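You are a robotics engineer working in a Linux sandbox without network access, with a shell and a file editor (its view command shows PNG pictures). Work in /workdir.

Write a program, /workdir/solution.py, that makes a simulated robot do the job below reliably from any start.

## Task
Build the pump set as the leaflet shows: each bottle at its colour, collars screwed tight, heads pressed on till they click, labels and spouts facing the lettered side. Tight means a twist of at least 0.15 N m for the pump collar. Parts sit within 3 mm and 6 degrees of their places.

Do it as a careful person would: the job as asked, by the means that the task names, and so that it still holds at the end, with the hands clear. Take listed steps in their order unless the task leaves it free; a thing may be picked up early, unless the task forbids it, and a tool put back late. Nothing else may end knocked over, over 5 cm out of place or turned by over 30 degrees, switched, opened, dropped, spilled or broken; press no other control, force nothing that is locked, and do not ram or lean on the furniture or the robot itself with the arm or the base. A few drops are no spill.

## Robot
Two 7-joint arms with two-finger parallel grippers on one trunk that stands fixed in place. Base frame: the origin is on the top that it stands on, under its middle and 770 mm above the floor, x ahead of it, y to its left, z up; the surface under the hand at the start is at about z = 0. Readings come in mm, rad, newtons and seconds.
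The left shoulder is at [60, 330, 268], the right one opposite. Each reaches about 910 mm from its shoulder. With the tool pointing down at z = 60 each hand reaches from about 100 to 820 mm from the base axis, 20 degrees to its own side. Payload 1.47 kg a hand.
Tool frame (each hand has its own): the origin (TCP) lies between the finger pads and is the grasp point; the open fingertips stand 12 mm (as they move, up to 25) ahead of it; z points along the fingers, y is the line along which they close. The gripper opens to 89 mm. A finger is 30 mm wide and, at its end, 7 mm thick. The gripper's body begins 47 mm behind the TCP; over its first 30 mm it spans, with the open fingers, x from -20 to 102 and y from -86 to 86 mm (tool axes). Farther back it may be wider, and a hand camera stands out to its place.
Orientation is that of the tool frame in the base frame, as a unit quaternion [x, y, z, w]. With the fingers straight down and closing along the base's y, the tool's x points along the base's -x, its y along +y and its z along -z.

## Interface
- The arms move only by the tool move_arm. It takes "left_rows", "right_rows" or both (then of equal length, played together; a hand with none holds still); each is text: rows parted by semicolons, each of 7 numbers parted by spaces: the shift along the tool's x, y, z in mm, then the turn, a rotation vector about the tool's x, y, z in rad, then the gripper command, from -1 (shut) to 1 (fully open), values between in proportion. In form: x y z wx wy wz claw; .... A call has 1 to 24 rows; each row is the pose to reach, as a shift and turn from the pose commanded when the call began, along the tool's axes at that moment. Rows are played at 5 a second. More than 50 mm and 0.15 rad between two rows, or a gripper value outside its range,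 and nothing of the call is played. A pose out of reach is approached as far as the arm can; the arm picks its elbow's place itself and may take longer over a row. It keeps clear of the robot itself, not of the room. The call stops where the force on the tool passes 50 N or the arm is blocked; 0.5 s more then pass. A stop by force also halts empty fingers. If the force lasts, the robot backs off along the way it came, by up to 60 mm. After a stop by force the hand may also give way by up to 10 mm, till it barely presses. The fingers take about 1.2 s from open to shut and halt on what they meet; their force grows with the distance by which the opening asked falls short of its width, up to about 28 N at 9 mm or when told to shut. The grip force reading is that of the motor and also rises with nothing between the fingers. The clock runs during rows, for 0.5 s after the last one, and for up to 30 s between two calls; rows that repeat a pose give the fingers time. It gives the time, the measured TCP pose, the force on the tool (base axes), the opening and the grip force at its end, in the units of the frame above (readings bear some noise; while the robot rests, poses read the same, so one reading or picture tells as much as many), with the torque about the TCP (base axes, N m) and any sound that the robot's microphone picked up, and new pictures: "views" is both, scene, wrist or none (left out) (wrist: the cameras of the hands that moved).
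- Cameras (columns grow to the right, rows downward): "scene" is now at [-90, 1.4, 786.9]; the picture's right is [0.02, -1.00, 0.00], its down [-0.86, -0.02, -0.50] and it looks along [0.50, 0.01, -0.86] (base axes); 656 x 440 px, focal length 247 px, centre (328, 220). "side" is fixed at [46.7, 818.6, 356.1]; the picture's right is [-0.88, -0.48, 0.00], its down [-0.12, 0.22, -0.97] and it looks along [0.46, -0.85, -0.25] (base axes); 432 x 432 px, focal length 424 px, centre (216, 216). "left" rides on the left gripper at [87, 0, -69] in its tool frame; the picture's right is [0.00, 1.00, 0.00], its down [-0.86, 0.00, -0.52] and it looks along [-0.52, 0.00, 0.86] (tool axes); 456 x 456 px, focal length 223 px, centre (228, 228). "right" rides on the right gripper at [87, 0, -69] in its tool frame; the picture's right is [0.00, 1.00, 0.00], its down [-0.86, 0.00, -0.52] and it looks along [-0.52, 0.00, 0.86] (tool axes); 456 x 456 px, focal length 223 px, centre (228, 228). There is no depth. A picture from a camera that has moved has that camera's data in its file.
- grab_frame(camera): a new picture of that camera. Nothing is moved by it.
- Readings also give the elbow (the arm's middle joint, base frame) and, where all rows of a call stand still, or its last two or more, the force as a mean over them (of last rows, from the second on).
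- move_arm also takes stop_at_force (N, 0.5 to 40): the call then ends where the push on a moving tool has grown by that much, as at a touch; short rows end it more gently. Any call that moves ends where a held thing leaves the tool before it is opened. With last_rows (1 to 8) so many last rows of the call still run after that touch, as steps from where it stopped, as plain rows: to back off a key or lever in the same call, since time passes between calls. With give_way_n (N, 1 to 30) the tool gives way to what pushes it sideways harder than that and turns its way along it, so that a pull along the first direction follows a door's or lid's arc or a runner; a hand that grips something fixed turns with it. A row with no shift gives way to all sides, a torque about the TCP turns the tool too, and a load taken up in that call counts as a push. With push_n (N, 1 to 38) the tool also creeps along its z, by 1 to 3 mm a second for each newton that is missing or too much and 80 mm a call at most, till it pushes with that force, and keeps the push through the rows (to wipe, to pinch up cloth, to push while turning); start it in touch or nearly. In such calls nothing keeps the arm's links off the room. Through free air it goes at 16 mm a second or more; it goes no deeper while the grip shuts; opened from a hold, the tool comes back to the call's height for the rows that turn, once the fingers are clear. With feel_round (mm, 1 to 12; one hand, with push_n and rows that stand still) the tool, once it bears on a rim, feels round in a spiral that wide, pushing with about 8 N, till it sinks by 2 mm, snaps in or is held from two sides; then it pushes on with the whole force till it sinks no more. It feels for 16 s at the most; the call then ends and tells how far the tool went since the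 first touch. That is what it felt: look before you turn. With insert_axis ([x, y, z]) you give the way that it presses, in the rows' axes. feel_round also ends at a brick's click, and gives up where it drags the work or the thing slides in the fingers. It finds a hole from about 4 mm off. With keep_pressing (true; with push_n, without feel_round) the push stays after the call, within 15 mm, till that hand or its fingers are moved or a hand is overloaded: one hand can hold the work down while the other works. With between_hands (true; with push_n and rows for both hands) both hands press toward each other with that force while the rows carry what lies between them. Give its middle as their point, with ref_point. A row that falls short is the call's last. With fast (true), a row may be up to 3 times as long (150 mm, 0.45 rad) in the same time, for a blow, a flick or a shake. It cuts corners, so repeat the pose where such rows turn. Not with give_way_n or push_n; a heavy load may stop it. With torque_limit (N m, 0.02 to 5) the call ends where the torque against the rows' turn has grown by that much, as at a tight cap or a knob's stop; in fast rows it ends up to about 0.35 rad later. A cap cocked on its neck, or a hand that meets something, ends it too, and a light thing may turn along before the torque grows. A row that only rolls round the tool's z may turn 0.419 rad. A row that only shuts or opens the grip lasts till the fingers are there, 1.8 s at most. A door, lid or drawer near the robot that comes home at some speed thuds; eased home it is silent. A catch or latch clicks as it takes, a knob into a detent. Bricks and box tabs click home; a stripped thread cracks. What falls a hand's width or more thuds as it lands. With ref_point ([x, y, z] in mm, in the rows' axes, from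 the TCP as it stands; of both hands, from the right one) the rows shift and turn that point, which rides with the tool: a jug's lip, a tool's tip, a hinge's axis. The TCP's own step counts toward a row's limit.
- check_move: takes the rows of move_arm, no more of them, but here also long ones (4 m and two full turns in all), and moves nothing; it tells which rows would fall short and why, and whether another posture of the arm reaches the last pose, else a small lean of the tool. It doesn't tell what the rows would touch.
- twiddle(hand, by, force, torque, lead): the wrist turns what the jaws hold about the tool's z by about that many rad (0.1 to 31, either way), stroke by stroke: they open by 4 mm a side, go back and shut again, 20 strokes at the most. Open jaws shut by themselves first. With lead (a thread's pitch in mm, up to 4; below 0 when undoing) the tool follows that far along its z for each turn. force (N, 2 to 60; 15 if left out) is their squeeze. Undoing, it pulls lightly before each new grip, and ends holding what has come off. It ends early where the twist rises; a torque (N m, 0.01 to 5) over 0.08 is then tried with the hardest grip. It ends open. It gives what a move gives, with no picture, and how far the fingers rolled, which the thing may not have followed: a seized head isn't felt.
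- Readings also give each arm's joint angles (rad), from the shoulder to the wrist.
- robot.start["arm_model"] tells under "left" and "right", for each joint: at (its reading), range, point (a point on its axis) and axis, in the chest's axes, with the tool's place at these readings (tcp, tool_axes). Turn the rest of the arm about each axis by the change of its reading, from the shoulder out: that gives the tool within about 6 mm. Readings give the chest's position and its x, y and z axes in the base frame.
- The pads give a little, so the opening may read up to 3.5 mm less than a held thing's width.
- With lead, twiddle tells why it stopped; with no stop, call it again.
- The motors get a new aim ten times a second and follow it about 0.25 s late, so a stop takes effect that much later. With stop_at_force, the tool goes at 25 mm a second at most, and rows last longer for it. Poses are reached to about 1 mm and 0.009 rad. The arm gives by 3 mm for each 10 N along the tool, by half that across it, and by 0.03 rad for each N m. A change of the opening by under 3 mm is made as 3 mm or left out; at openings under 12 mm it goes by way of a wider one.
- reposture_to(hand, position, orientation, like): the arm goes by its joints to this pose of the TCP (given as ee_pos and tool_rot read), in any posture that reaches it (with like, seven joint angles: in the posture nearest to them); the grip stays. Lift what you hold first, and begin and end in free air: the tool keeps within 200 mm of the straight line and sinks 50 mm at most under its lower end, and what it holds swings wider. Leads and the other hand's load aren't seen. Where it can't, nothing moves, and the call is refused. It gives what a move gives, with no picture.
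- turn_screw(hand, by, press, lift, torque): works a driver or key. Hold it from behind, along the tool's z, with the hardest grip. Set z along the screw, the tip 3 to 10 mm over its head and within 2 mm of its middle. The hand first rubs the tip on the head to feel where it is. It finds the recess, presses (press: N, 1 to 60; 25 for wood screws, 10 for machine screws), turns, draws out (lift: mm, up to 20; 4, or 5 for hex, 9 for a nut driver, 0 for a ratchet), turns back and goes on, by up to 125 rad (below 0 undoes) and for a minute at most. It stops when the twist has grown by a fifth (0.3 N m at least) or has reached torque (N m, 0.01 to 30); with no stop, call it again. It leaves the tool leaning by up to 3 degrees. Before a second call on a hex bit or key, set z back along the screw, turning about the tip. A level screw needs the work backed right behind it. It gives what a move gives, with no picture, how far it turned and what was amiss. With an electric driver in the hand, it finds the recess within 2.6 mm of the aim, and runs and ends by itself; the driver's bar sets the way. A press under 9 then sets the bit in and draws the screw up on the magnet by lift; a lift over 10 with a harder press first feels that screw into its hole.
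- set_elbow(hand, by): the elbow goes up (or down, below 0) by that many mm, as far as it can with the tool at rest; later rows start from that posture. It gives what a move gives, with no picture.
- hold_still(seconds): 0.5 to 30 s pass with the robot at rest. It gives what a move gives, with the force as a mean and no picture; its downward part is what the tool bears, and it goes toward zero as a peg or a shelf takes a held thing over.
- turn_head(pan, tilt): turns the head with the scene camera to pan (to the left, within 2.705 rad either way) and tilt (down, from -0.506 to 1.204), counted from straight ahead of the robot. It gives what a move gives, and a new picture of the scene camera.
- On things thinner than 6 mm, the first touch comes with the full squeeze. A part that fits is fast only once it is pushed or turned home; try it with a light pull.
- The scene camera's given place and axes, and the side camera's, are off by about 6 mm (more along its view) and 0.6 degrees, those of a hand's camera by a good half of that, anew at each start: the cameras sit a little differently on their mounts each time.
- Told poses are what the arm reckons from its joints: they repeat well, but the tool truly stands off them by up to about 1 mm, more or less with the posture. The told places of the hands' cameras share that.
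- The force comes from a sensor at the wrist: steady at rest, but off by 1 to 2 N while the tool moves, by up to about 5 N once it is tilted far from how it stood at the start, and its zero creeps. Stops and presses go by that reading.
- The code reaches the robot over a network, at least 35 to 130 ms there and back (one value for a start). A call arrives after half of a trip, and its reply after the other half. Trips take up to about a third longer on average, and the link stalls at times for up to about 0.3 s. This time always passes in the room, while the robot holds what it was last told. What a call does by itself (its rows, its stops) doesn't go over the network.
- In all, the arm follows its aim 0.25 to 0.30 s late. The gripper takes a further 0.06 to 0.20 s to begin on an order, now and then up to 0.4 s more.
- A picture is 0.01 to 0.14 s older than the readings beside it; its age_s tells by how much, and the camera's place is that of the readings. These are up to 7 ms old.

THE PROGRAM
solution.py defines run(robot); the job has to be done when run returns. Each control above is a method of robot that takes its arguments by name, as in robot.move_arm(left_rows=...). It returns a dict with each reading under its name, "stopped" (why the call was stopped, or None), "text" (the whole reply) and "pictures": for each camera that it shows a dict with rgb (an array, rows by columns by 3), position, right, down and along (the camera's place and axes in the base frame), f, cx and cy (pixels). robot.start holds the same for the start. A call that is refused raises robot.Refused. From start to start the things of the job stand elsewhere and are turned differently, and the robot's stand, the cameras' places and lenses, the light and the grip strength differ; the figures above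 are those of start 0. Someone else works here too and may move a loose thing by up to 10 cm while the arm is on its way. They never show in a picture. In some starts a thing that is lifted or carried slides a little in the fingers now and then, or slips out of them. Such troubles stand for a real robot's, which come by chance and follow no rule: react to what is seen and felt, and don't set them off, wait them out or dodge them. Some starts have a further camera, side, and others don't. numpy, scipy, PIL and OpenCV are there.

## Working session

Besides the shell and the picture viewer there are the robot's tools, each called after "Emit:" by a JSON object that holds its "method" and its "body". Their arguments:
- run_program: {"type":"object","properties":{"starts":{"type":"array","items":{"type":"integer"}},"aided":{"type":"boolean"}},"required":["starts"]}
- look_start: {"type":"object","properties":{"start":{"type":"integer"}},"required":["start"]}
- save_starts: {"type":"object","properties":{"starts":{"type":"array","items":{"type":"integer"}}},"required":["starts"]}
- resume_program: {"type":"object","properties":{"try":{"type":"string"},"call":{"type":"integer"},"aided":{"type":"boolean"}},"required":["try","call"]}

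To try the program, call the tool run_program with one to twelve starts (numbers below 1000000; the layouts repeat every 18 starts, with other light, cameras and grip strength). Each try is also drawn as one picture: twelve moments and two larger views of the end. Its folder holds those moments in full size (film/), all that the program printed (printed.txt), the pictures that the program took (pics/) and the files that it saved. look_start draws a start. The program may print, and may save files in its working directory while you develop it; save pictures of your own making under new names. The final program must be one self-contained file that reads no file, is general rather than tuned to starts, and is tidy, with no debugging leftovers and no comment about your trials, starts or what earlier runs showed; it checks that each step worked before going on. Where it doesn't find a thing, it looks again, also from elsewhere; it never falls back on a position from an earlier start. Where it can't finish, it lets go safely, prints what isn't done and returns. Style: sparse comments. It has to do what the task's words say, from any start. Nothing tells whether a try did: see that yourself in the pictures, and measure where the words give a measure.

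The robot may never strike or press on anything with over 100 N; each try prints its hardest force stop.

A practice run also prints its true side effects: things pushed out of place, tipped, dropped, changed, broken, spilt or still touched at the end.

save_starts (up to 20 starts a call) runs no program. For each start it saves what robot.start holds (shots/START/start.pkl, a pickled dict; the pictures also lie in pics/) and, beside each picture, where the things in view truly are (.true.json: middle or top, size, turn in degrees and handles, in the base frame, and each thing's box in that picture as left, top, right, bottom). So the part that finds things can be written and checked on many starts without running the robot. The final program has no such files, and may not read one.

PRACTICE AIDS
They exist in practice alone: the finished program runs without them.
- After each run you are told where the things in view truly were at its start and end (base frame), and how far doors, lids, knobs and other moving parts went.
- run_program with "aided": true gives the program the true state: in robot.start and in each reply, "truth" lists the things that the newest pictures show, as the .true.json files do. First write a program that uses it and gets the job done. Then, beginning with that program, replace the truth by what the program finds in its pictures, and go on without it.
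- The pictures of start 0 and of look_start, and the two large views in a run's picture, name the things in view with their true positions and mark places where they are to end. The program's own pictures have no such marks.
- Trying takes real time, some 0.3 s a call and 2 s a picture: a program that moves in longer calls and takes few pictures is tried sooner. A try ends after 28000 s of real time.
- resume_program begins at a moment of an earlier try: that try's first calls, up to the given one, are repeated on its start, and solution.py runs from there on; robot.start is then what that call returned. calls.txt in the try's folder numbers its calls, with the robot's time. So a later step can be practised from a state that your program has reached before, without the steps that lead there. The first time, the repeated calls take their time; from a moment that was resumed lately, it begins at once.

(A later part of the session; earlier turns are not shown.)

```bash
cd /workdir; mkdir -p dev; cat > dev/list.py <<'E'
import json,glob,pickle,sys
for s in range(18):
    st=pickle.load(open(f'shots/{s}/start.pkl','rb'))
    seen={}
    for f in glob.glob(f'shots/{s}/pics/*.true.json'):
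        for t in json.load(open(f))['things']:
            seen[(t['name'],tuple(t['centre']))]=t
    print('== start',s,list(st['pictures']),'L',st['left_ee_pos'],'R',st['right_ee_pos'],st['chest position'],st['head pan, tilt'], st['pictures']['scene']['position'], st['pictures']['scene']['f'],st['pictures']['left']['f'])
    for k in sorted(seen):
        t=seen[k]
        print('   ',t['name'],t['centre'],t.get('size'),'yaw',t.get('yaw'),'tilt',t.get('tilt'),t.get('foot_top_z'))
E
python3 dev/list.py
```

```text
== start 0 ['scene', 'right', 'left', 'side'] L [381.6, 90.6, 368.7] R [237.4, -564.2, 364.3] [-0.1, 0.1, 268.0] [0.019, 1.042] [-90.    1.4 786.9] 246.8 222.9
    dip tube pump [455.0, -262.0, 81.0] [24.0, 24.0, 134.0] yaw -90.0 tilt 0 [14.0, 148.0]
    dip tube pump [455.0, -200.0, 81.0] [24.0, 24.0, 134.0] yaw -90.0 tilt 0 [14.0, 148.0]
    dip tube pump [455.0, -138.0, 81.0] [24.0, 24.0, 134.0] yaw -90.0 tilt 0 [14.0, 148.0]
    orange pump bottle [219.0, 232.0, 24.0] [48.0, 48.0, 112.0] yaw 175.0 tilt 90 [0.0, 48.0]
    pump caddy [366.0, 63.0, 20.0] [230.0, 80.0, 40.0] yaw 28.0 tilt 0 [0.0, 40.0]
    pump collar [335.0, -89.0, 16.0] [34.0, 34.0, 20.0] yaw 161.0 tilt 26 [-2.0, 35.0]
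    pump collar [378.0, -313.0, 16.0] [34.0, 34.0, 20.0] yaw -7.0 tilt 22 [-1.0, 32.0]
    pump collar [378.0, -225.0, 18.0] [34.0, 34.0, 20.0] yaw -25.0 tilt 0 [8.0, 28.0]
    pump head [265.0, -353.0, 11.0] [25.0, 52.0, 22.0] yaw 56.0 tilt 180 [0.0, 23.0]
    pump head [268.0, -100.0, 19.0] [25.0, 52.0, 22.0] yaw 149.0 tilt 0 [8.0, 31.0]
    pump head [281.0, -200.0, 19.0] [25.0, 52.0, 22.0] yaw -90.0 tilt 0 [8.0, 31.0]
    purple pump bottle [402.0, 281.0, 64.0] [48.0, 48.0, 112.0] yaw -161.0 tilt 0 [8.0, 120.0]
    sand satin eyeshadow palette lid [265.0, -634.0, 205.0] None yaw None tilt None None
    striped box [305.0, -715.0, 325.0] [218.0, 150.0, 80.0] yaw -115.0 tilt 0 [285.0, 365.0]
    striped box lid [305.0, -715.0, 377.0] [222.0, 153.0, 24.0] yaw -115.0 tilt 0 [365.0, 389.0]
    teal pump bottle [343.0, 367.0, 64.0] [48.0, 48.0, 112.0] yaw 156.0 tilt 0 [8.0, 120.0]
== start 1 ['scene', 'right', 'left', 'side'] L [373.4, 119.2, 353.2] R [407.7, -218.3, 305.6] [-0.0, -0.1, 268.0] [0.105, 1.047] [-90.9   7.3 786.4] 310.0 222.9
    bottle board [375.0, 272.0, 4.0] [100.0, 270.0, 8.0] yaw -90.0 tilt 0 [0.0, 8.0]
    dip tube pump [462.0, -256.0, 81.0] [24.0, 24.0, 134.0] yaw -91.0 tilt 0 [14.0, 148.0]
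    dip tube pump [463.0, -194.0, 81.0] [24.0, 24.0, 134.0] yaw -91.0 tilt 0 [14.0, 148.0]
    dip tube pump [465.0, -132.0, 81.0] [24.0, 24.0, 134.0] yaw -91.0 tilt 0 [14.0, 148.0]
    hair roller [350.0, -554.0, 133.0] [40.0, 40.0, 60.0] yaw 180.0 tilt 0 [103.0, 163.0]
    orange pump bottle [329.0, 300.0, 64.0] [48.0, 48.0, 112.0] yaw -148.0 tilt 0 [8.0, 120.0]
    pump caddy [378.0, 75.0, 20.0] [230.0, 80.0, 40.0] yaw 88.0 tilt 0 [0.0, 40.0]
    pump collar [377.0, -255.0, 18.0] [34.0, 34.0, 20.0] yaw -91.0 tilt 0 [8.0, 28.0]
    pump collar [378.0, -193.0, 18.0] [34.0, 34.0, 20.0] yaw -91.0 tilt 0 [8.0, 28.0]
    pump collar [380.0, -131.0, 18.0] [34.0, 34.0, 20.0] yaw -91.0 tilt 0 [8.0, 28.0]
    pump head [202.0, -188.0, 11.0] [25.0, 52.0, 22.0] yaw -18.0 tilt 180 [0.0, 23.0]
    pump head [317.0, -245.0, 19.0] [25.0, 52.0, 22.0] yaw 5.0 tilt 0 [8.0, 31.0]
    pump head [334.0, -108.0, 19.0] [25.0, 52.0, 22.0] yaw -171.0 tilt 0 [8.0, 31.0]
    pump parts rack [373.0, -192.0, 56.0] [210.0, 250.0, 112.0] yaw -91.0 tilt 0 [0.0, 112.0]
    purple pump bottle [482.0, 300.0, 64.0] [48.0, 48.0, 112.0] yaw 176.0 tilt 0 [8.0, 120.0]
    teal pump bottle [406.0, 288.0, 64.0] [48.0, 48.0, 112.0] yaw -70.0 tilt 0 [8.0, 120.0]
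== start 2 ['scene', 'right', 'left', 'side'] L [368.3, 132.6, 345.9] R [415.5, -204.2, 284.3] [0.0, -0.2, 267.8] [0.061, 1.107] [-94.8   4.  782.4] 323.3 222.9
    dip tube pump [405.0, -262.0, 81.0] [24.0, 24.0, 134.0] yaw -90.0 tilt 0 [14.0, 148.0]
    dip tube pump [405.0, -200.0, 81.0] [24.0, 24.0, 134.0] yaw -90.0 tilt 0 [14.0, 148.0]
    dip tube pump [405.0, -138.0, 81.0] [24.0, 24.0, 134.0] yaw -90.0 tilt 0 [14.0, 148.0]
    hair roller [300.0, -554.0, 133.0] [40.0, 40.0, 60.0] yaw 180.0 tilt 0 [103.0, 163.0]
    leaflet [590.0, 69.0, 133.0] [420.0, 193.0, 265.0] yaw -80.0 tilt 0 [0.0, 265.0]
    orange pump bottle [183.0, 388.0, 64.0] [48.0, 48.0, 112.0] yaw -94.0 tilt 0 [8.0, 120.0]
    pump caddy [275.0, 108.0, 20.0] [230.0, 80.0, 40.0] yaw -131.0 tilt 0 [0.0, 40.0]
    pump collar [287.0, -313.0, 16.0] [34.0, 34.0, 20.0] yaw -144.0 tilt 22 [-3.0, 34.0]
    pump collar [290.0, -88.0, 16.0] [34.0, 34.0, 20.0] yaw 45.0 tilt 23 [-3.0, 34.0]
    pump collar [296.0, -244.0, 18.0] [34.0, 34.0, 20.0] yaw -123.0 tilt 0 [8.0, 28.0]
    pump head [134.0, -119.0, 11.0] [25.0, 52.0, 22.0] yaw -19.0 tilt 180 [0.0, 23.0]
    pump head [197.0, -259.0, 19.0] [25.0, 52.0, 22.0] yaw 150.0 tilt 0 [8.0, 31.0]
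    pump head [231.0, -200.0, 19.0] [25.0, 52.0, 22.0] yaw -90.0 tilt 0 [8.0, 31.0]
    pump parts rack [315.0, -200.0, 56.0] [210.0, 250.0, 112.0] yaw -90.0 tilt 0 [0.0, 112.0]
    purple pump bottle [433.0, 383.0, 64.0] [48.0, 48.0, 112.0] yaw -89.0 tilt 0 [8.0, 120.0]
    teal pump bottle [305.0, 380.0, 64.0] [48.0, 48.0, 112.0] yaw -90.0 tilt 0 [8.0, 120.0]
== start 3 ['scene', 'right', 'left', 'side'] L [385.0, 72.6, 293.3] R [417.3, -367.2, 297.2] [0.0, 0.2, 268.0] [-0.016, 1.073] [-92.3  -1.1 784.7] 272.7 222.9
    dip tube pump [411.0, -177.0, 81.0] [24.0, 24.0, 134.0] yaw -85.0 tilt 0 [14.0, 148.0]
    dip tube pump [417.0, -239.0, 81.0] [24.0, 24.0, 134.0] yaw -85.0 tilt 0 [14.0, 148.0]
    dip tube pump [423.0, -301.0, 81.0] [24.0, 24.0, 134.0] yaw -85.0 tilt 0 [14.0, 148.0]
    hair roller [300.0, -604.0, 133.0] [40.0, 40.0, 60.0] yaw -180.0 tilt 0 [103.0, 163.0]
    leaflet [633.0, 132.0, 133.0] [420.0, 193.0, 265.0] yaw -76.0 tilt 0 [0.0, 265.0]
    orange pump bottle [197.0, 219.0, 61.0] [48.0, 48.0, 112.0] yaw 131.0 tilt 13 [-1.0, 124.0]
    pump caddy [276.0, 51.0, 20.0] [230.0, 80.0, 40.0] yaw 38.0 tilt 0 [0.0, 40.0]
    pump collar [329.0, -362.0, 15.0] [34.0, 34.0, 20.0] yaw 145.0 tilt 21 [-3.0, 33.0]
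    pump collar [337.0, -266.0, 18.0] [34.0, 34.0, 20.0] yaw -19.0 tilt 0 [8.0, 28.0]
    pump collar [360.0, -172.0, 18.0] [34.0, 34.0, 20.0] yaw 122.0 tilt 0 [8.0, 28.0]
    pump head [190.0, -164.0, 19.0] [25.0, 52.0, 22.0] yaw -129.0 tilt 0 [8.0, 31.0]
    pump head [229.0, -333.0, 19.0] [25.0, 52.0, 22.0] yaw -127.0 tilt 0 [8.0, 31.0]
    pump head [282.0, -235.0, 19.0] [25.0, 52.0, 22.0] yaw 1.0 tilt 0 [8.0, 31.0]
    pump parts rack [328.0, -248.0, 56.0] [210.0, 250.0, 112.0] yaw -85.0 tilt 0 [0.0, 112.0]
    purple pump bottle [440.0, 299.0, 64.0] [48.0, 48.0, 112.0] yaw -111.0 tilt 0 [8.0, 120.0]
    teal pump bottle [314.0, 329.0, 64.0] [48.0, 48.0, 112.0] yaw 24.0 tilt 0 [8.0, 120.0]
== start 4 ['scene', 'right', 'left', 'side'] L [317.7, 44.0, 370.0] R [386.6, -253.7, 337.5] [0.0, -0.0, 268.2] [0.012, 1.011] [-87.8   0.8 789.1] 304.8 222.9
    dip tube pump [468.0, -162.0, 81.0] [24.0, 24.0, 134.0] yaw -89.0 tilt 0 [14.0, 148.0]
    dip tube pump [470.0, -224.0, 81.0] [24.0, 24.0, 134.0] yaw -89.0 tilt 0 [14.0, 148.0]
    dip tube pump [471.0, -286.0, 81.0] [24.0, 24.0, 134.0] yaw -89.0 tilt 0 [14.0, 148.0]
    hair roller [350.0, -604.0, 133.0] [40.0, 40.0, 60.0] yaw 180.0 tilt 0 [103.0, 163.0]
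    leaflet [637.0, -43.0, 133.0] [420.0, 193.0, 265.0] yaw -92.0 tilt 0 [0.0, 265.0]
    orange pump bottle [261.0, 327.0, 64.0] [48.0, 48.0, 112.0] yaw -81.0 tilt 0 [8.0, 120.0]
    pump caddy [352.0, 43.0, 20.0] [230.0, 80.0, 40.0] yaw 120.0 tilt 0 [0.0, 40.0]
    pump collar [367.0, -237.0, 18.0] [34.0, 34.0, 20.0] yaw -62.0 tilt 0 [8.0, 28.0]
    pump collar [386.0, -288.0, 18.0] [34.0, 34.0, 20.0] yaw -89.0 tilt 0 [8.0, 28.0]
    pump collar [394.0, -160.0, 18.0] [34.0, 34.0, 20.0] yaw -134.0 tilt 0 [8.0, 28.0]
    pump head [240.0, -258.0, 8.0] [25.0, 52.0, 22.0] yaw -45.0 tilt 75 [-12.0, 29.0]
    pump head [277.0, -164.0, 19.0] [25.0, 52.0, 22.0] yaw -89.0 tilt 0 [8.0, 31.0]
    pump head [284.0, -302.0, 19.0] [25.0, 52.0, 22.0] yaw -18.0 tilt 0 [8.0, 31.0]
    pump parts rack [380.0, -226.0, 56.0] [210.0, 250.0, 112.0] yaw -89.0 tilt 0 [0.0, 112.0]
    purple pump bottle [448.0, 267.0, 64.0] [48.0, 48.0, 112.0] yaw -90.0 tilt 0 [8.0, 120.0]
    teal pump bottle [349.0, 281.0, 64.0] [48.0, 48.0, 112.0] yaw 2.0 tilt 0 [8.0, 120.0]
== start 5 ['scene', 'right', 'left', 'side'] L [386.3, 63.6, 337.8] R [355.3, -297.5, 340.4] [-0.0, -0.1, 268.0] [-0.014, 1.023] [-88.7  -0.9 788.2] 315.7 222.9
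    dip tube pump [475.0, -222.0, 81.0] [24.0, 24.0, 134.0] yaw -90.0 tilt 0 [14.0, 148.0]
    dip tube pump [475.0, -160.0, 81.0] [24.0, 24.0, 134.0] yaw -90.0 tilt 0 [14.0, 148.0]
    dip tube pump [476.0, -284.0, 81.0] [24.0, 24.0, 134.0] yaw -90.0 tilt 0 [14.0, 148.0]
    hair roller [300.0, -604.0, 133.0] [40.0, 40.0, 60.0] yaw 180.0 tilt 0 [103.0, 163.0]
    hair roller [350.0, -604.0, 133.0] [40.0, 40.0, 60.0] yaw 180.0 tilt 0 [103.0, 163.0]
    orange pump bottle [252.0, 221.0, 64.0] [48.0, 48.0, 112.0] yaw -96.0 tilt 0 [8.0, 120.0]
    pump caddy [333.0, 39.0, 20.0] [230.0, 80.0, 40.0] yaw -1.0 tilt 0 [0.0, 40.0]
    pump collar [330.0, -338.0, 15.0] [34.0, 34.0, 20.0] yaw 102.0 tilt 21 [-1.0, 32.0]
    pump collar [390.0, -161.0, 18.0] [34.0, 34.0, 20.0] yaw -90.0 tilt 0 [8.0, 28.0]
    pump collar [425.0, -218.0, 18.0] [34.0, 34.0, 20.0] yaw 58.0 tilt 0 [8.0, 28.0]
    pump head [272.0, -212.0, 19.0] [25.0, 52.0, 22.0] yaw 46.0 tilt 0 [8.0, 31.0]
    pump head [292.0, -142.0, 19.0] [25.0, 52.0, 22.0] yaw 150.0 tilt 0 [8.0, 31.0]
    pump head [302.0, -286.0, 19.0] [25.0, 52.0, 22.0] yaw -90.0 tilt 0 [8.0, 31.0]
    pump parts rack [385.0, -223.0, 56.0] [210.0, 250.0, 112.0] yaw -90.0 tilt 0 [0.0, 112.0]
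    purple pump bottle [464.0, 233.0, 64.0] [48.0, 48.0, 112.0] yaw -97.0 tilt 0 [8.0, 120.0]
    teal pump bottle [344.0, 256.0, 64.0] [48.0, 48.0, 112.0] yaw -65.0 tilt 0 [8.0, 120.0]
== start 6 ['scene', 'right', 'left', 'side'] L [463.1, 3.2, 271.7] R [456.7, -477.8, 347.6] [0.1, 0.0, 268.1] [0.026, 1.086] [-93.3   1.7 783.8] 282.1 222.9
    dip tube pump [403.0, -247.0, 81.0] [24.0, 24.0, 134.0] yaw -89.0 tilt 0 [14.0, 148.0]
    dip tube pump [404.0, -309.0, 81.0] [24.0, 24.0, 134.0] yaw -89.0 tilt 0 [14.0, 148.0]
    dip tube pump [405.0, -371.0, 81.0] [24.0, 24.0, 134.0] yaw -89.0 tilt 0 [14.0, 148.0]
    hair roller [250.0, -654.0, 133.0] [40.0, 40.0, 60.0] yaw 180.0 tilt 0 [103.0, 163.0]
    hair roller [300.0, -654.0, 133.0] [40.0, 40.0, 60.0] yaw 180.0 tilt 0 [103.0, 163.0]
    leaflet [586.0, 110.0, 133.0] [420.0, 193.0, 265.0] yaw -87.0 tilt 0 [0.0, 265.0]
    orange pump bottle [118.0, 215.0, 24.0] [48.0, 48.0, 112.0] yaw 0.0 tilt 90 [0.0, 48.0]
    pump caddy [341.0, 7.0, 20.0] [230.0, 80.0, 40.0] yaw -65.0 tilt 0 [0.0, 40.0]
    pump collar [290.0, -300.0, 18.0] [34.0, 34.0, 20.0] yaw 110.0 tilt 0 [8.0, 28.0]
    pump collar [305.0, -406.0, 18.0] [34.0, 34.0, 20.0] yaw -22.0 tilt 0 [8.0, 28.0]
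    pump collar [332.0, -197.0, 16.0] [34.0, 34.0, 20.0] yaw 21.0 tilt 22 [-2.0, 33.0]
    pump head [210.0, -217.0, 19.0] [25.0, 52.0, 22.0] yaw 14.0 tilt 0 [8.0, 31.0]
    pump head [225.0, -319.0, 19.0] [25.0, 52.0, 22.0] yaw 45.0 tilt 0 [8.0, 31.0]
    pump head [226.0, -396.0, 19.0] [25.0, 52.0, 22.0] yaw 31.0 tilt 0 [8.0, 31.0]
    purple pump bottle [388.0, 272.0, 64.0] [48.0, 48.0, 112.0] yaw 70.0 tilt 0 [8.0, 120.0]
    teal pump bottle [297.0, 280.0, 64.0] [48.0, 48.0, 112.0] yaw -53.0 tilt 0 [8.0, 120.0]
== start 7 ['scene', 'right', 'left', 'side'] L [439.6, 144.5, 273.0] R [423.8, -268.0, 270.0] [-0.0, -0.0, 268.0] [0.068, 1.052] [-91.    4.7 786.2] 244.4 222.9
    dip tube pump [391.0, -137.0, 81.0] [24.0, 24.0, 134.0] yaw -86.0 tilt 0 [14.0, 148.0]
    dip tube pump [396.0, -199.0, 81.0] [24.0, 24.0, 134.0] yaw -86.0 tilt 0 [14.0, 148.0]
    dip tube pump [400.0, -260.0, 81.0] [24.0, 24.0, 134.0] yaw -86.0 tilt 0 [14.0, 148.0]
    hair roller [300.0, -554.0, 133.0] [40.0, 40.0, 60.0] yaw 180.0 tilt 0 [103.0, 163.0]
    leaflet [637.0, 153.0, 133.0] [420.0, 193.0, 265.0] yaw -81.0 tilt 0 [0.0, 265.0]
    orange pump bottle [188.0, 361.0, 64.0] [48.0, 48.0, 112.0] yaw 71.0 tilt 0 [8.0, 120.0]
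    pump caddy [341.0, 119.0, 20.0] [230.0, 80.0, 40.0] yaw -12.0 tilt 0 [0.0, 40.0]
    pump collar [285.0, -223.0, 18.0] [34.0, 34.0, 20.0] yaw 38.0 tilt 0 [8.0, 28.0]
    pump collar [289.0, -310.0, 18.0] [34.0, 34.0, 20.0] yaw 112.0 tilt 0 [8.0, 28.0]
    pump collar [335.0, -109.0, 18.0] [34.0, 34.0, 20.0] yaw -118.0 tilt 0 [8.0, 28.0]
    pump head [201.0, -47.0, 11.0] [25.0, 52.0, 22.0] yaw -79.0 tilt 180 [0.0, 23.0]
    pump head [206.0, -205.0, 19.0] [25.0, 52.0, 22.0] yaw 66.0 tilt 0 [8.0, 31.0]
    pump head [212.0, -322.0, 19.0] [25.0, 52.0, 22.0] yaw -6.0 tilt 0 [8.0, 31.0]
    pump parts rack [306.0, -205.0, 56.0] [210.0, 250.0, 112.0] yaw -86.0 tilt 0 [0.0, 112.0]
    purple pump bottle [516.0, 415.0, 24.0] [48.0, 48.0, 112.0] yaw 29.0 tilt 90 [0.0, 48.0]
    teal pump bottle [314.0, 377.0, 64.0] [48.0, 48.0, 112.0] yaw 25.0 tilt 0 [8.0, 120.0]
== start 8 ['scene', 'right', 'left', 'side'] L [381.7, 88.3, 342.4] R [400.5, -231.5, 321.8] [-0.0, -0.1, 267.9] [0.017, 1.018] [-88.3   1.3 788.6] 271.9 222.9
    dip tube pump [440.0, -281.0, 81.0] [24.0, 24.0, 134.0] yaw -101.0 tilt 0 [14.0, 148.0]
    dip tube pump [453.0, -221.0, 81.0] [24.0, 24.0, 134.0] yaw -101.0 tilt 0 [14.0, 148.0]
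    dip tube pump [465.0, -160.0, 81.0] [24.0, 24.0, 134.0] yaw -101.0 tilt 0 [14.0, 148.0]
    hair roller [300.0, -554.0, 133.0] [40.0, 40.0, 60.0] yaw 180.0 tilt 0 [103.0, 163.0]
    hair roller [350.0, -554.0, 133.0] [40.0, 40.0, 60.0] yaw 180.0 tilt 0 [103.0, 163.0]
    orange pump bottle [239.0, 334.0, 64.0] [48.0, 48.0, 112.0] yaw -120.0 tilt 0 [8.0, 120.0]
    pump caddy [351.0, 2.0, 20.0] [230.0, 80.0, 40.0] yaw -179.0 tilt 0 [0.0, 40.0]
    pump collar [369.0, -204.0, 18.0] [34.0, 34.0, 20.0] yaw -101.0 tilt 0 [8.0, 28.0]
    pump collar [387.0, -268.0, 18.0] [34.0, 34.0, 20.0] yaw 12.0 tilt 0 [8.0, 28.0]
    pump collar [412.0, -116.0, 18.0] [34.0, 34.0, 20.0] yaw 164.0 tilt 0 [8.0, 28.0]
    pump head [223.0, -238.0, 19.0] [25.0, 52.0, 22.0] yaw -59.0 tilt 0 [8.0, 31.0]
    pump head [260.0, -113.0, 19.0] [25.0, 52.0, 22.0] yaw -110.0 tilt 0 [8.0, 31.0]
    pump head [283.0, -186.0, 19.0] [25.0, 52.0, 22.0] yaw -101.0 tilt 0 [8.0, 31.0]
    pump parts rack [365.0, -203.0, 56.0] [210.0, 250.0, 112.0] yaw -101.0 tilt 0 [0.0, 112.0]
    purple pump bottle [516.0, 370.0, 62.0] [48.0, 48.0, 112.0] yaw 49.0 tilt 15 [-1.0, 124.0]
    teal pump bottle [367.0, 290.0, 64.0] [48.0, 48.0, 112.0] yaw -82.0 tilt 0 [8.0, 120.0]
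== start 9 ['scene', 'right', 'left', 'side'] L [318.7, 32.0, 369.9] R [388.1, -358.6, 328.1] [-0.0, 0.2, 268.1] [-0.148, 1.073] [-93.1 -10.  784.7] 330.0 222.9
    dip tube pump [457.0, -303.0, 81.0] [24.0, 24.0, 134.0] yaw -89.0 tilt 0 [14.0, 148.0]
    dip tube pump [457.0, -241.0, 81.0] [24.0, 24.0, 134.0] yaw -89.0 tilt 0 [14.0, 148.0]
    dip tube pump [458.0, -365.0, 81.0] [24.0, 24.0, 134.0] yaw -89.0 tilt 0 [14.0, 148.0]
    hair roller [300.0, -654.0, 133.0] [40.0, 40.0, 60.0] yaw -180.0 tilt 0 [103.0, 163.0]
    hair roller [350.0, -654.0, 133.0] [40.0, 40.0, 60.0] yaw -180.0 tilt 0 [103.0, 163.0]
    orange pump bottle [173.0, 156.0, 24.0] [48.0, 48.0, 112.0] yaw 20.0 tilt 90 [0.0, 48.0]
    pump caddy [329.0, -22.0, 20.0] [230.0, 80.0, 40.0] yaw -140.0 tilt 0 [0.0, 40.0]
    pump collar [381.0, -229.0, 18.0] [34.0, 34.0, 20.0] yaw 88.0 tilt 0 [8.0, 28.0]
    pump collar [385.0, -342.0, 18.0] [34.0, 34.0, 20.0] yaw 84.0 tilt 0 [8.0, 28.0]
    pump collar [405.0, -396.0, 18.0] [34.0, 34.0, 20.0] yaw -171.0 tilt 0 [8.0, 28.0]
    pump head [263.0, -452.0, 9.0] [25.0, 52.0, 22.0] yaw -5.0 tilt 90 [-9.0, 27.0]
    pump head [270.0, -148.0, 11.0] [25.0, 52.0, 22.0] yaw -137.0 tilt 180 [0.0, 23.0]
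    pump head [283.0, -243.0, 19.0] [25.0, 52.0, 22.0] yaw -89.0 tilt 0 [8.0, 31.0]
    pump parts rack [367.0, -304.0, 56.0] [210.0, 250.0, 112.0] yaw -89.0 tilt 0 [0.0, 112.0]
    purple pump bottle [490.0, 273.0, 64.0] [48.0, 48.0, 112.0] yaw -122.0 tilt 0 [8.0, 120.0]
    teal pump bottle [362.0, 249.0, 64.0] [48.0, 48.0, 112.0] yaw 41.0 tilt 0 [8.0, 120.0]
== start 10 ['scene', 'right', 'left', 'side'] L [373.8, 117.3, 301.2] R [351.2, -172.8, 354.5] [0.0, -0.0, 268.1] [0.072, 1.04] [-90.2   5.  787. ] 327.7 222.9
    bottle board [349.0, 350.0, 4.0] [100.0, 270.0, 8.0] yaw -93.0 tilt 0 [0.0, 8.0]
    dip tube pump [455.0, -262.0, 81.0] [24.0, 24.0, 134.0] yaw -90.0 tilt 0 [14.0, 148.0]
    dip tube pump [455.0, -200.0, 81.0] [24.0, 24.0, 134.0] yaw -90.0 tilt 0 [14.0, 148.0]
    dip tube pump [455.0, -138.0, 81.0] [24.0, 24.0, 134.0] yaw -90.0 tilt 0 [14.0, 148.0]
    leaflet [659.0, 160.0, 133.0] [420.0, 193.0, 265.0] yaw -94.0 tilt 0 [0.0, 265.0]
    orange pump bottle [229.0, 385.0, 64.0] [48.0, 48.0, 112.0] yaw -14.0 tilt 0 [8.0, 120.0]
    pump caddy [339.0, 101.0, 20.0] [230.0, 80.0, 40.0] yaw 67.0 tilt 0 [0.0, 40.0]
    pump collar [363.0, -86.0, 15.0] [34.0, 34.0, 20.0] yaw 45.0 tilt 21 [-3.0, 33.0]
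    pump collar [390.0, -182.0, 18.0] [34.0, 34.0, 20.0] yaw -2.0 tilt 0 [8.0, 28.0]
    pump collar [399.0, -269.0, 18.0] [34.0, 34.0, 20.0] yaw -11.0 tilt 0 [8.0, 28.0]
    pump head [196.0, -335.0, 11.0] [25.0, 52.0, 22.0] yaw 39.0 tilt 180 [0.0, 23.0]
    pump head [253.0, -189.0, 19.0] [25.0, 52.0, 22.0] yaw 117.0 tilt 0 [8.0, 31.0]
    pump head [255.0, -103.0, 19.0] [25.0, 52.0, 22.0] yaw 179.0 tilt 0 [8.0, 31.0]
    pump parts rack [365.0, -200.0, 56.0] [210.0, 250.0, 112.0] yaw -90.0 tilt 0 [0.0, 112.0]
    purple pump bottle [475.0, 324.0, 64.0] [48.0, 48.0, 112.0] yaw -57.0 tilt 0 [8.0, 120.0]
    teal pump bottle [333.0, 368.0, 64.0] [48.0, 48.0, 112.0] yaw 86.0 tilt 0 [8.0, 120.0]
== start 11 ['scene', 'right', 'left', 'side'] L [381.7, 85.2, 311.8] R [347.0, -181.0, 338.6] [-0.2, 0.0, 268.2] [0.103, 1.023] [-89.    7.3 788.3] 309.6 222.9
    bottle board [360.0, 317.0, 4.0] [100.0, 270.0, 8.0] yaw -90.0 tilt 0 [0.0, 8.0]
    dip tube pump [475.0, -208.0, 81.0] [24.0, 24.0, 134.0] yaw -90.0 tilt 0 [14.0, 148.0]
    dip tube pump [475.0, -146.0, 81.0] [24.0, 24.0, 134.0] yaw -90.0 tilt 0 [14.0, 148.0]
    dip tube pump [476.0, -270.0, 81.0] [24.0, 24.0, 134.0] yaw -90.0 tilt 0 [14.0, 148.0]
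    leaflet [669.0, 166.0, 133.0] [420.0, 193.0, 265.0] yaw -80.0 tilt 0 [0.0, 265.0]
    orange pump bottle [273.0, 276.0, 64.0] [48.0, 48.0, 112.0] yaw -27.0 tilt 0 [8.0, 120.0]
    pump caddy [312.0, 114.0, 20.0] [230.0, 80.0, 40.0] yaw 178.0 tilt 0 [0.0, 40.0]
    pump collar [340.0, -267.0, 18.0] [34.0, 34.0, 20.0] yaw 3.0 tilt 0 [8.0, 28.0]
    pump collar [403.0, -110.0, 18.0] [34.0, 34.0, 20.0] yaw -122.0 tilt 0 [8.0, 28.0]
    pump collar [429.0, -215.0, 18.0] [34.0, 34.0, 20.0] yaw 119.0 tilt 0 [8.0, 28.0]
    pump head [236.0, -115.0, 8.0] [25.0, 52.0, 22.0] yaw -124.0 tilt 75 [-12.0, 29.0]
    pump head [273.0, -314.0, 19.0] [25.0, 52.0, 22.0] yaw 81.0 tilt 0 [8.0, 31.0]
    pump head [275.0, -180.0, 19.0] [25.0, 52.0, 22.0] yaw 76.0 tilt 0 [8.0, 31.0]
    pump parts rack [385.0, -208.0, 56.0] [210.0, 250.0, 112.0] yaw -90.0 tilt 0 [0.0, 112.0]
    purple pump bottle [487.0, 293.0, 64.0] [48.0, 48.0, 112.0] yaw 35.0 tilt 0 [8.0, 120.0]
    teal pump bottle [385.0, 341.0, 64.0] [48.0, 48.0, 112.0] yaw 167.0 tilt 0 [8.0, 120.0]
== start 12 ['scene', 'right', 'left', 'side'] L [375.2, 112.0, 294.2] R [417.1, -201.5, 308.3] [-0.1, -0.1, 268.0] [0.19, 1.072] [-93.4  12.8 784.8] 258.6 222.9
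    bottle board [343.0, 335.0, 4.0] [100.0, 270.0, 8.0] yaw -84.0 tilt 0 [0.0, 8.0]
    dip tube pump [433.0, -271.0, 81.0] [24.0, 24.0, 134.0] yaw -93.0 tilt 0 [14.0, 148.0]
    dip tube pump [436.0, -209.0, 81.0] [24.0, 24.0, 134.0] yaw -93.0 tilt 0 [14.0, 148.0]
    dip tube pump [440.0, -147.0, 81.0] [24.0, 24.0, 134.0] yaw -93.0 tilt 0 [14.0, 148.0]
    leaflet [693.0, 101.0, 133.0] [420.0, 193.0, 265.0] yaw -93.0 tilt 0 [0.0, 265.0]
    orange pump bottle [221.0, 298.0, 64.0] [48.0, 48.0, 112.0] yaw -107.0 tilt 0 [8.0, 120.0]
    pump caddy [342.0, 122.0, 20.0] [230.0, 80.0, 40.0] yaw -74.0 tilt 0 [0.0, 40.0]
    pump collar [335.0, -196.0, 18.0] [34.0, 34.0, 20.0] yaw -160.0 tilt 0 [8.0, 28.0]
    pump collar [348.0, -266.0, 18.0] [34.0, 34.0, 20.0] yaw -93.0 tilt 0 [8.0, 28.0]
    pump collar [367.0, -111.0, 18.0] [34.0, 34.0, 20.0] yaw 126.0 tilt 0 [8.0, 28.0]
    pump head [247.0, -238.0, 19.0] [25.0, 52.0, 22.0] yaw 48.0 tilt 0 [8.0, 31.0]
    pump head [254.0, -337.0, 8.0] [25.0, 52.0, 22.0] yaw 7.0 tilt 75 [-12.0, 29.0]
    pump head [308.0, -99.0, 19.0] [25.0, 52.0, 22.0] yaw -166.0 tilt 0 [8.0, 31.0]
    pump parts rack [347.0, -204.0, 56.0] [210.0, 250.0, 112.0] yaw -93.0 tilt 0 [0.0, 112.0]
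    purple pump bottle [414.0, 369.0, 64.0] [48.0, 48.0, 112.0] yaw -70.0 tilt 0 [8.0, 120.0]
    teal pump bottle [322.0, 362.0, 64.0] [48.0, 48.0, 112.0] yaw 58.0 tilt 0 [8.0, 120.0]
== start 13 ['scene', 'right', 'left', 'side'] L [388.0, 252.2, 285.5] R [427.5, -177.3, 302.9] [0.1, 0.1, 267.9] [0.23, 1.119] [-97.4  14.8 781.6] 290.2 222.9
    bottle board [264.0, 392.0, 4.0] [100.0, 270.0, 8.0] yaw -87.0 tilt 0 [0.0, 8.0]
    dip tube pump [312.0, -203.0, 81.0] [24.0, 24.0, 134.0] yaw -90.0 tilt 0 [14.0, 148.0]
    dip tube pump [312.0, -141.0, 81.0] [24.0, 24.0, 134.0] yaw -90.0 tilt 0 [14.0, 148.0]
    dip tube pump [312.0, -79.0, 81.0] [24.0, 24.0, 134.0] yaw -90.0 tilt 0 [14.0, 148.0]
    leaflet [560.0, 155.0, 133.0] [420.0, 193.0, 265.0] yaw -92.0 tilt 0 [0.0, 265.0]
    orange pump bottle [166.0, 426.0, 64.0] [48.0, 48.0, 112.0] yaw -99.0 tilt 0 [8.0, 120.0]
    pump caddy [260.0, 206.0, 20.0] [230.0, 80.0, 40.0] yaw -159.0 tilt 0 [0.0, 40.0]
    pump collar [182.0, -188.0, 18.0] [34.0, 34.0, 20.0] yaw -179.0 tilt 0 [8.0, 28.0]
    pump collar [239.0, -31.0, 16.0] [34.0, 34.0, 20.0] yaw -142.0 tilt 26 [-3.0, 36.0]
    pump collar [250.0, -229.0, 18.0] [34.0, 34.0, 20.0] yaw 148.0 tilt 0 [8.0, 28.0]
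    pump head [130.0, -123.0, 19.0] [25.0, 52.0, 22.0] yaw -33.0 tilt 0 [8.0, 31.0]
    pump head [166.0, -30.0, 19.0] [25.0, 52.0, 22.0] yaw -180.0 tilt 0 [8.0, 31.0]
    pump head [172.0, -238.0, 19.0] [25.0, 52.0, 22.0] yaw 81.0 tilt 0 [8.0, 31.0]
    pump parts rack [222.0, -141.0, 56.0] [210.0, 250.0, 112.0] yaw -90.0 tilt 0 [0.0, 112.0]
    purple pump bottle [342.0, 378.0, 64.0] [48.0, 48.0, 112.0] yaw -137.0 tilt 0 [8.0, 120.0]
    teal pump bottle [262.0, 363.0, 64.0] [48.0, 48.0, 112.0] yaw 141.0 tilt 0 [8.0, 120.0]
== start 14 ['scene', 'right', 'left', 'side'] L [462.8, 6.6, 349.8] R [465.8, -436.9, 305.6] [0.1, 0.0, 268.1] [-0.119, 1.04] [-89.   -8.4 784.5] 275.6 222.9
    dip tube pump [422.0, -379.0, 81.0] [24.0, 24.0, 134.0] yaw -108.0 tilt 0 [14.0, 148.0]
    dip tube pump [441.0, -320.0, 81.0] [24.0, 24.0, 134.0] yaw -108.0 tilt 0 [14.0, 148.0]
    dip tube pump [460.0, -261.0, 81.0] [24.0, 24.0, 134.0] yaw -108.0 tilt 0 [14.0, 148.0]
    hair roller [300.0, -654.0, 133.0] [40.0, 40.0, 60.0] yaw 180.0 tilt 0 [103.0, 163.0]
    hair roller [350.0, -654.0, 133.0] [40.0, 40.0, 60.0] yaw 180.0 tilt 0 [103.0, 163.0]
    orange pump bottle [280.0, 329.0, 24.0] [48.0, 48.0, 112.0] yaw -28.0 tilt 90 [0.0, 48.0]
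    pump caddy [323.0, 21.0, 20.0] [230.0, 80.0, 40.0] yaw -143.0 tilt 0 [0.0, 40.0]
    pump collar [335.0, -368.0, 18.0] [34.0, 34.0, 20.0] yaw -111.0 tilt 0 [8.0, 28.0]
    pump collar [351.0, -196.0, 18.0] [34.0, 34.0, 20.0] yaw 70.0 tilt 0 [8.0, 28.0]
    pump collar [360.0, -294.0, 18.0] [34.0, 34.0, 20.0] yaw -108.0 tilt 0 [8.0, 28.0]
    pump head [212.0, -251.0, 10.0] [25.0, 52.0, 22.0] yaw -116.0 tilt 24 [-11.0, 32.0]
    pump head [249.0, -347.0, 19.0] [25.0, 52.0, 22.0] yaw -13.0 tilt 0 [8.0, 31.0]
    pump head [280.0, -195.0, 19.0] [25.0, 52.0, 22.0] yaw -10.0 tilt 0 [8.0, 31.0]
    pump parts rack [355.0, -292.0, 56.0] [210.0, 250.0, 112.0] yaw -108.0 tilt 0 [0.0, 112.0]
    purple pump bottle [459.0, 201.0, 64.0] [48.0, 48.0, 112.0] yaw 108.0 tilt 0 [8.0, 120.0]
    teal pump bottle [367.0, 185.0, 64.0] [48.0, 48.0, 112.0] yaw 130.0 tilt 0 [8.0, 120.0]
== start 15 ['scene', 'right', 'left', 'side'] L [382.3, 85.4, 345.8] R [389.0, -249.9, 337.9] [0.0, -0.1, 267.8] [0.052, 1.033] [-89.5   3.7 787.6] 274.8 222.9
    dip tube pump [455.0, -262.0, 81.0] [24.0, 24.0, 134.0] yaw -90.0 tilt 0 [14.0, 148.0]
    dip tube pump [455.0, -200.0, 81.0] [24.0, 24.0, 134.0] yaw -90.0 tilt 0 [14.0, 148.0]
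    dip tube pump [455.0, -138.0, 81.0] [24.0, 24.0, 134.0] yaw -90.0 tilt 0 [14.0, 148.0]
    hair roller [300.0, -554.0, 133.0] [40.0, 40.0, 60.0] yaw 180.0 tilt 0 [103.0, 163.0]
    hair roller [350.0, -554.0, 133.0] [40.0, 40.0, 60.0] yaw 180.0 tilt 0 [103.0, 163.0]
    orange pump bottle [238.0, 329.0, 64.0] [48.0, 48.0, 112.0] yaw 45.0 tilt 0 [8.0, 120.0]
    pump caddy [349.0, 77.0, 20.0] [230.0, 80.0, 40.0] yaw -154.0 tilt 0 [0.0, 40.0]
    pump collar [355.0, -120.0, 18.0] [34.0, 34.0, 20.0] yaw 165.0 tilt 0 [8.0, 28.0]
    pump collar [399.0, -295.0, 18.0] [34.0, 34.0, 20.0] yaw -90.0 tilt 0 [8.0, 28.0]
    pump collar [405.0, -241.0, 18.0] [34.0, 34.0, 20.0] yaw -156.0 tilt 0 [8.0, 28.0]
    pump head [226.0, -59.0, 9.0] [25.0, 52.0, 22.0] yaw -107.0 tilt 90 [-9.0, 27.0]
    pump head [320.0, -310.0, 11.0] [25.0, 52.0, 22.0] yaw 123.0 tilt 0 [0.0, 23.0]
    pump head [339.0, -203.0, 19.0] [25.0, 52.0, 22.0] yaw 46.0 tilt 0 [8.0, 31.0]
    pump parts rack [365.0, -200.0, 56.0] [210.0, 250.0, 112.0] yaw -90.0 tilt 0 [0.0, 112.0]
    purple pump bottle [409.0, 195.0, 24.0] [48.0, 48.0, 112.0] yaw 136.0 tilt 90 [0.0, 48.0]
    teal pump bottle [373.0, 325.0, 64.0] [48.0, 48.0, 112.0] yaw -176.0 tilt 0 [8.0, 120.0]
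== start 16 ['scene', 'right', 'left', 'side'] L [349.8, 175.5, 329.3] R [363.0, -145.4, 346.6] [0.0, -0.0, 268.0] [0.229, 0.991] [-88.5  16.7 790.5] 276.1 222.9
    bottle board [354.0, 398.0, 4.0] [100.0, 270.0, 8.0] yaw -93.0 tilt 0 [0.0, 8.0]
    dip tube pump [485.0, -188.0, 81.0] [24.0, 24.0, 134.0] yaw -90.0 tilt 0 [14.0, 148.0]
    dip tube pump [486.0, -126.0, 81.0] [24.0, 24.0, 134.0] yaw -90.0 tilt 0 [14.0, 148.0]
    dip tube pump [486.0, -64.0, 81.0] [24.0, 24.0, 134.0] yaw -90.0 tilt 0 [14.0, 148.0]
    leaflet [669.0, 209.0, 133.0] [420.0, 193.0, 265.0] yaw -89.0 tilt 0 [0.0, 265.0]
    orange pump bottle [258.0, 357.0, 64.0] [48.0, 48.0, 112.0] yaw 164.0 tilt 0 [8.0, 120.0]
    pump caddy [309.0, 163.0, 20.0] [230.0, 80.0, 40.0] yaw -122.0 tilt 0 [0.0, 40.0]
    pump collar [379.0, -45.0, 18.0] [34.0, 34.0, 20.0] yaw 103.0 tilt 0 [8.0, 28.0]
    pump collar [427.0, -130.0, 18.0] [34.0, 34.0, 20.0] yaw -138.0 tilt 0 [8.0, 28.0]
    pump collar [429.0, -238.0, 16.0] [34.0, 34.0, 20.0] yaw 103.0 tilt 23 [-1.0, 33.0]
    pump head [298.0, -47.0, 19.0] [25.0, 52.0, 22.0] yaw 25.0 tilt 0 [8.0, 31.0]
    pump head [312.0, -124.0, 19.0] [25.0, 52.0, 22.0] yaw -90.0 tilt 0 [8.0, 31.0]
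    pump head [325.0, -211.0, 19.0] [25.0, 52.0, 22.0] yaw 159.0 tilt 0 [8.0, 31.0]
    pump parts rack [396.0, -125.0, 56.0] [210.0, 250.0, 112.0] yaw -90.0 tilt 0 [0.0, 112.0]
    purple pump bottle [471.0, 321.0, 61.0] [48.0, 48.0, 112.0] yaw -133.0 tilt 12 [-1.0, 123.0]
    teal pump bottle [403.0, 434.0, 64.0] [48.0, 48.0, 112.0] yaw -45.0 tilt 0 [8.0, 120.0]
== start 17 ['scene', 'right', 'left', 'side'] L [429.1, 173.4, 296.5] R [354.1, -167.5, 338.0] [0.0, -0.1, 268.0] [0.237, 1.044] [-92.1  16.5 786.8] 276.1 222.9
    bottle board [309.0, 382.0, 4.0] [100.0, 270.0, 8.0] yaw -78.0 tilt 0 [0.0, 8.0]
    dip tube pump [401.0, -100.0, 81.0] [24.0, 24.0, 134.0] yaw -88.0 tilt 0 [14.0, 148.0]
    dip tube pump [403.0, -162.0, 81.0] [24.0, 24.0, 134.0] yaw -88.0 tilt 0 [14.0, 148.0]
    dip tube pump [404.0, -224.0, 81.0] [24.0, 24.0, 134.0] yaw -88.0 tilt 0 [14.0, 148.0]
    leaflet [609.0, 208.0, 133.0] [420.0, 193.0, 265.0] yaw -100.0 tilt 0 [0.0, 265.0]
    orange pump bottle [177.0, 477.0, 24.0] [48.0, 48.0, 112.0] yaw -147.0 tilt 90 [0.0, 48.0]
    pump caddy [290.0, 139.0, 20.0] [230.0, 80.0, 40.0] yaw 37.0 tilt 0 [0.0, 40.0]
    pump collar [316.0, -102.0, 18.0] [34.0, 34.0, 20.0] yaw -88.0 tilt 0 [8.0, 28.0]
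    pump collar [318.0, -164.0, 18.0] [34.0, 34.0, 20.0] yaw -88.0 tilt 0 [8.0, 28.0]
    pump collar [333.0, -242.0, 18.0] [34.0, 34.0, 20.0] yaw -16.0 tilt 0 [8.0, 28.0]
    pump head [220.0, -80.0, 19.0] [25.0, 52.0, 22.0] yaw 142.0 tilt 0 [8.0, 31.0]
    pump head [234.0, -147.0, 19.0] [25.0, 52.0, 22.0] yaw 78.0 tilt 0 [8.0, 31.0]
    pump head [263.0, -234.0, 19.0] [25.0, 52.0, 22.0] yaw 169.0 tilt 0 [8.0, 31.0]
    pump parts rack [313.0, -164.0, 56.0] [210.0, 250.0, 112.0] yaw -88.0 tilt 0 [0.0, 112.0]
    purple pump bottle [415.0, 377.0, 64.0] [48.0, 48.0, 112.0] yaw 98.0 tilt 0 [8.0, 120.0]
    teal pump bottle [324.0, 348.0, 64.0] [48.0, 48.0, 112.0] yaw 8.0 tilt 0 [8.0, 120.0]
```

```bash
cd /workdir; cat > dev/mont.py <<'E'
import pickle,numpy as np,cv2
from PIL import Image
for g in range(3):
    ims=[]
    for s in range(g*6,g*6+6):
        st=pickle.load(open(f'shots/{s}/start.pkl','rb'))
        im=st['pictures']['scene']['rgb'].copy()
        cv2.putText(im,str(s),(5,25),0,0.9,(255,255,0),2)
        ims.append(im)
    Image.fromarray(np.vstack([np.hstack(ims[0:2]),np.hstack(ims[2:4]),np.hstack(ims[4:6])])).save(f'dev/m{g}.png')
E
python3 dev/mont.py
```

```text
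(no output)
```

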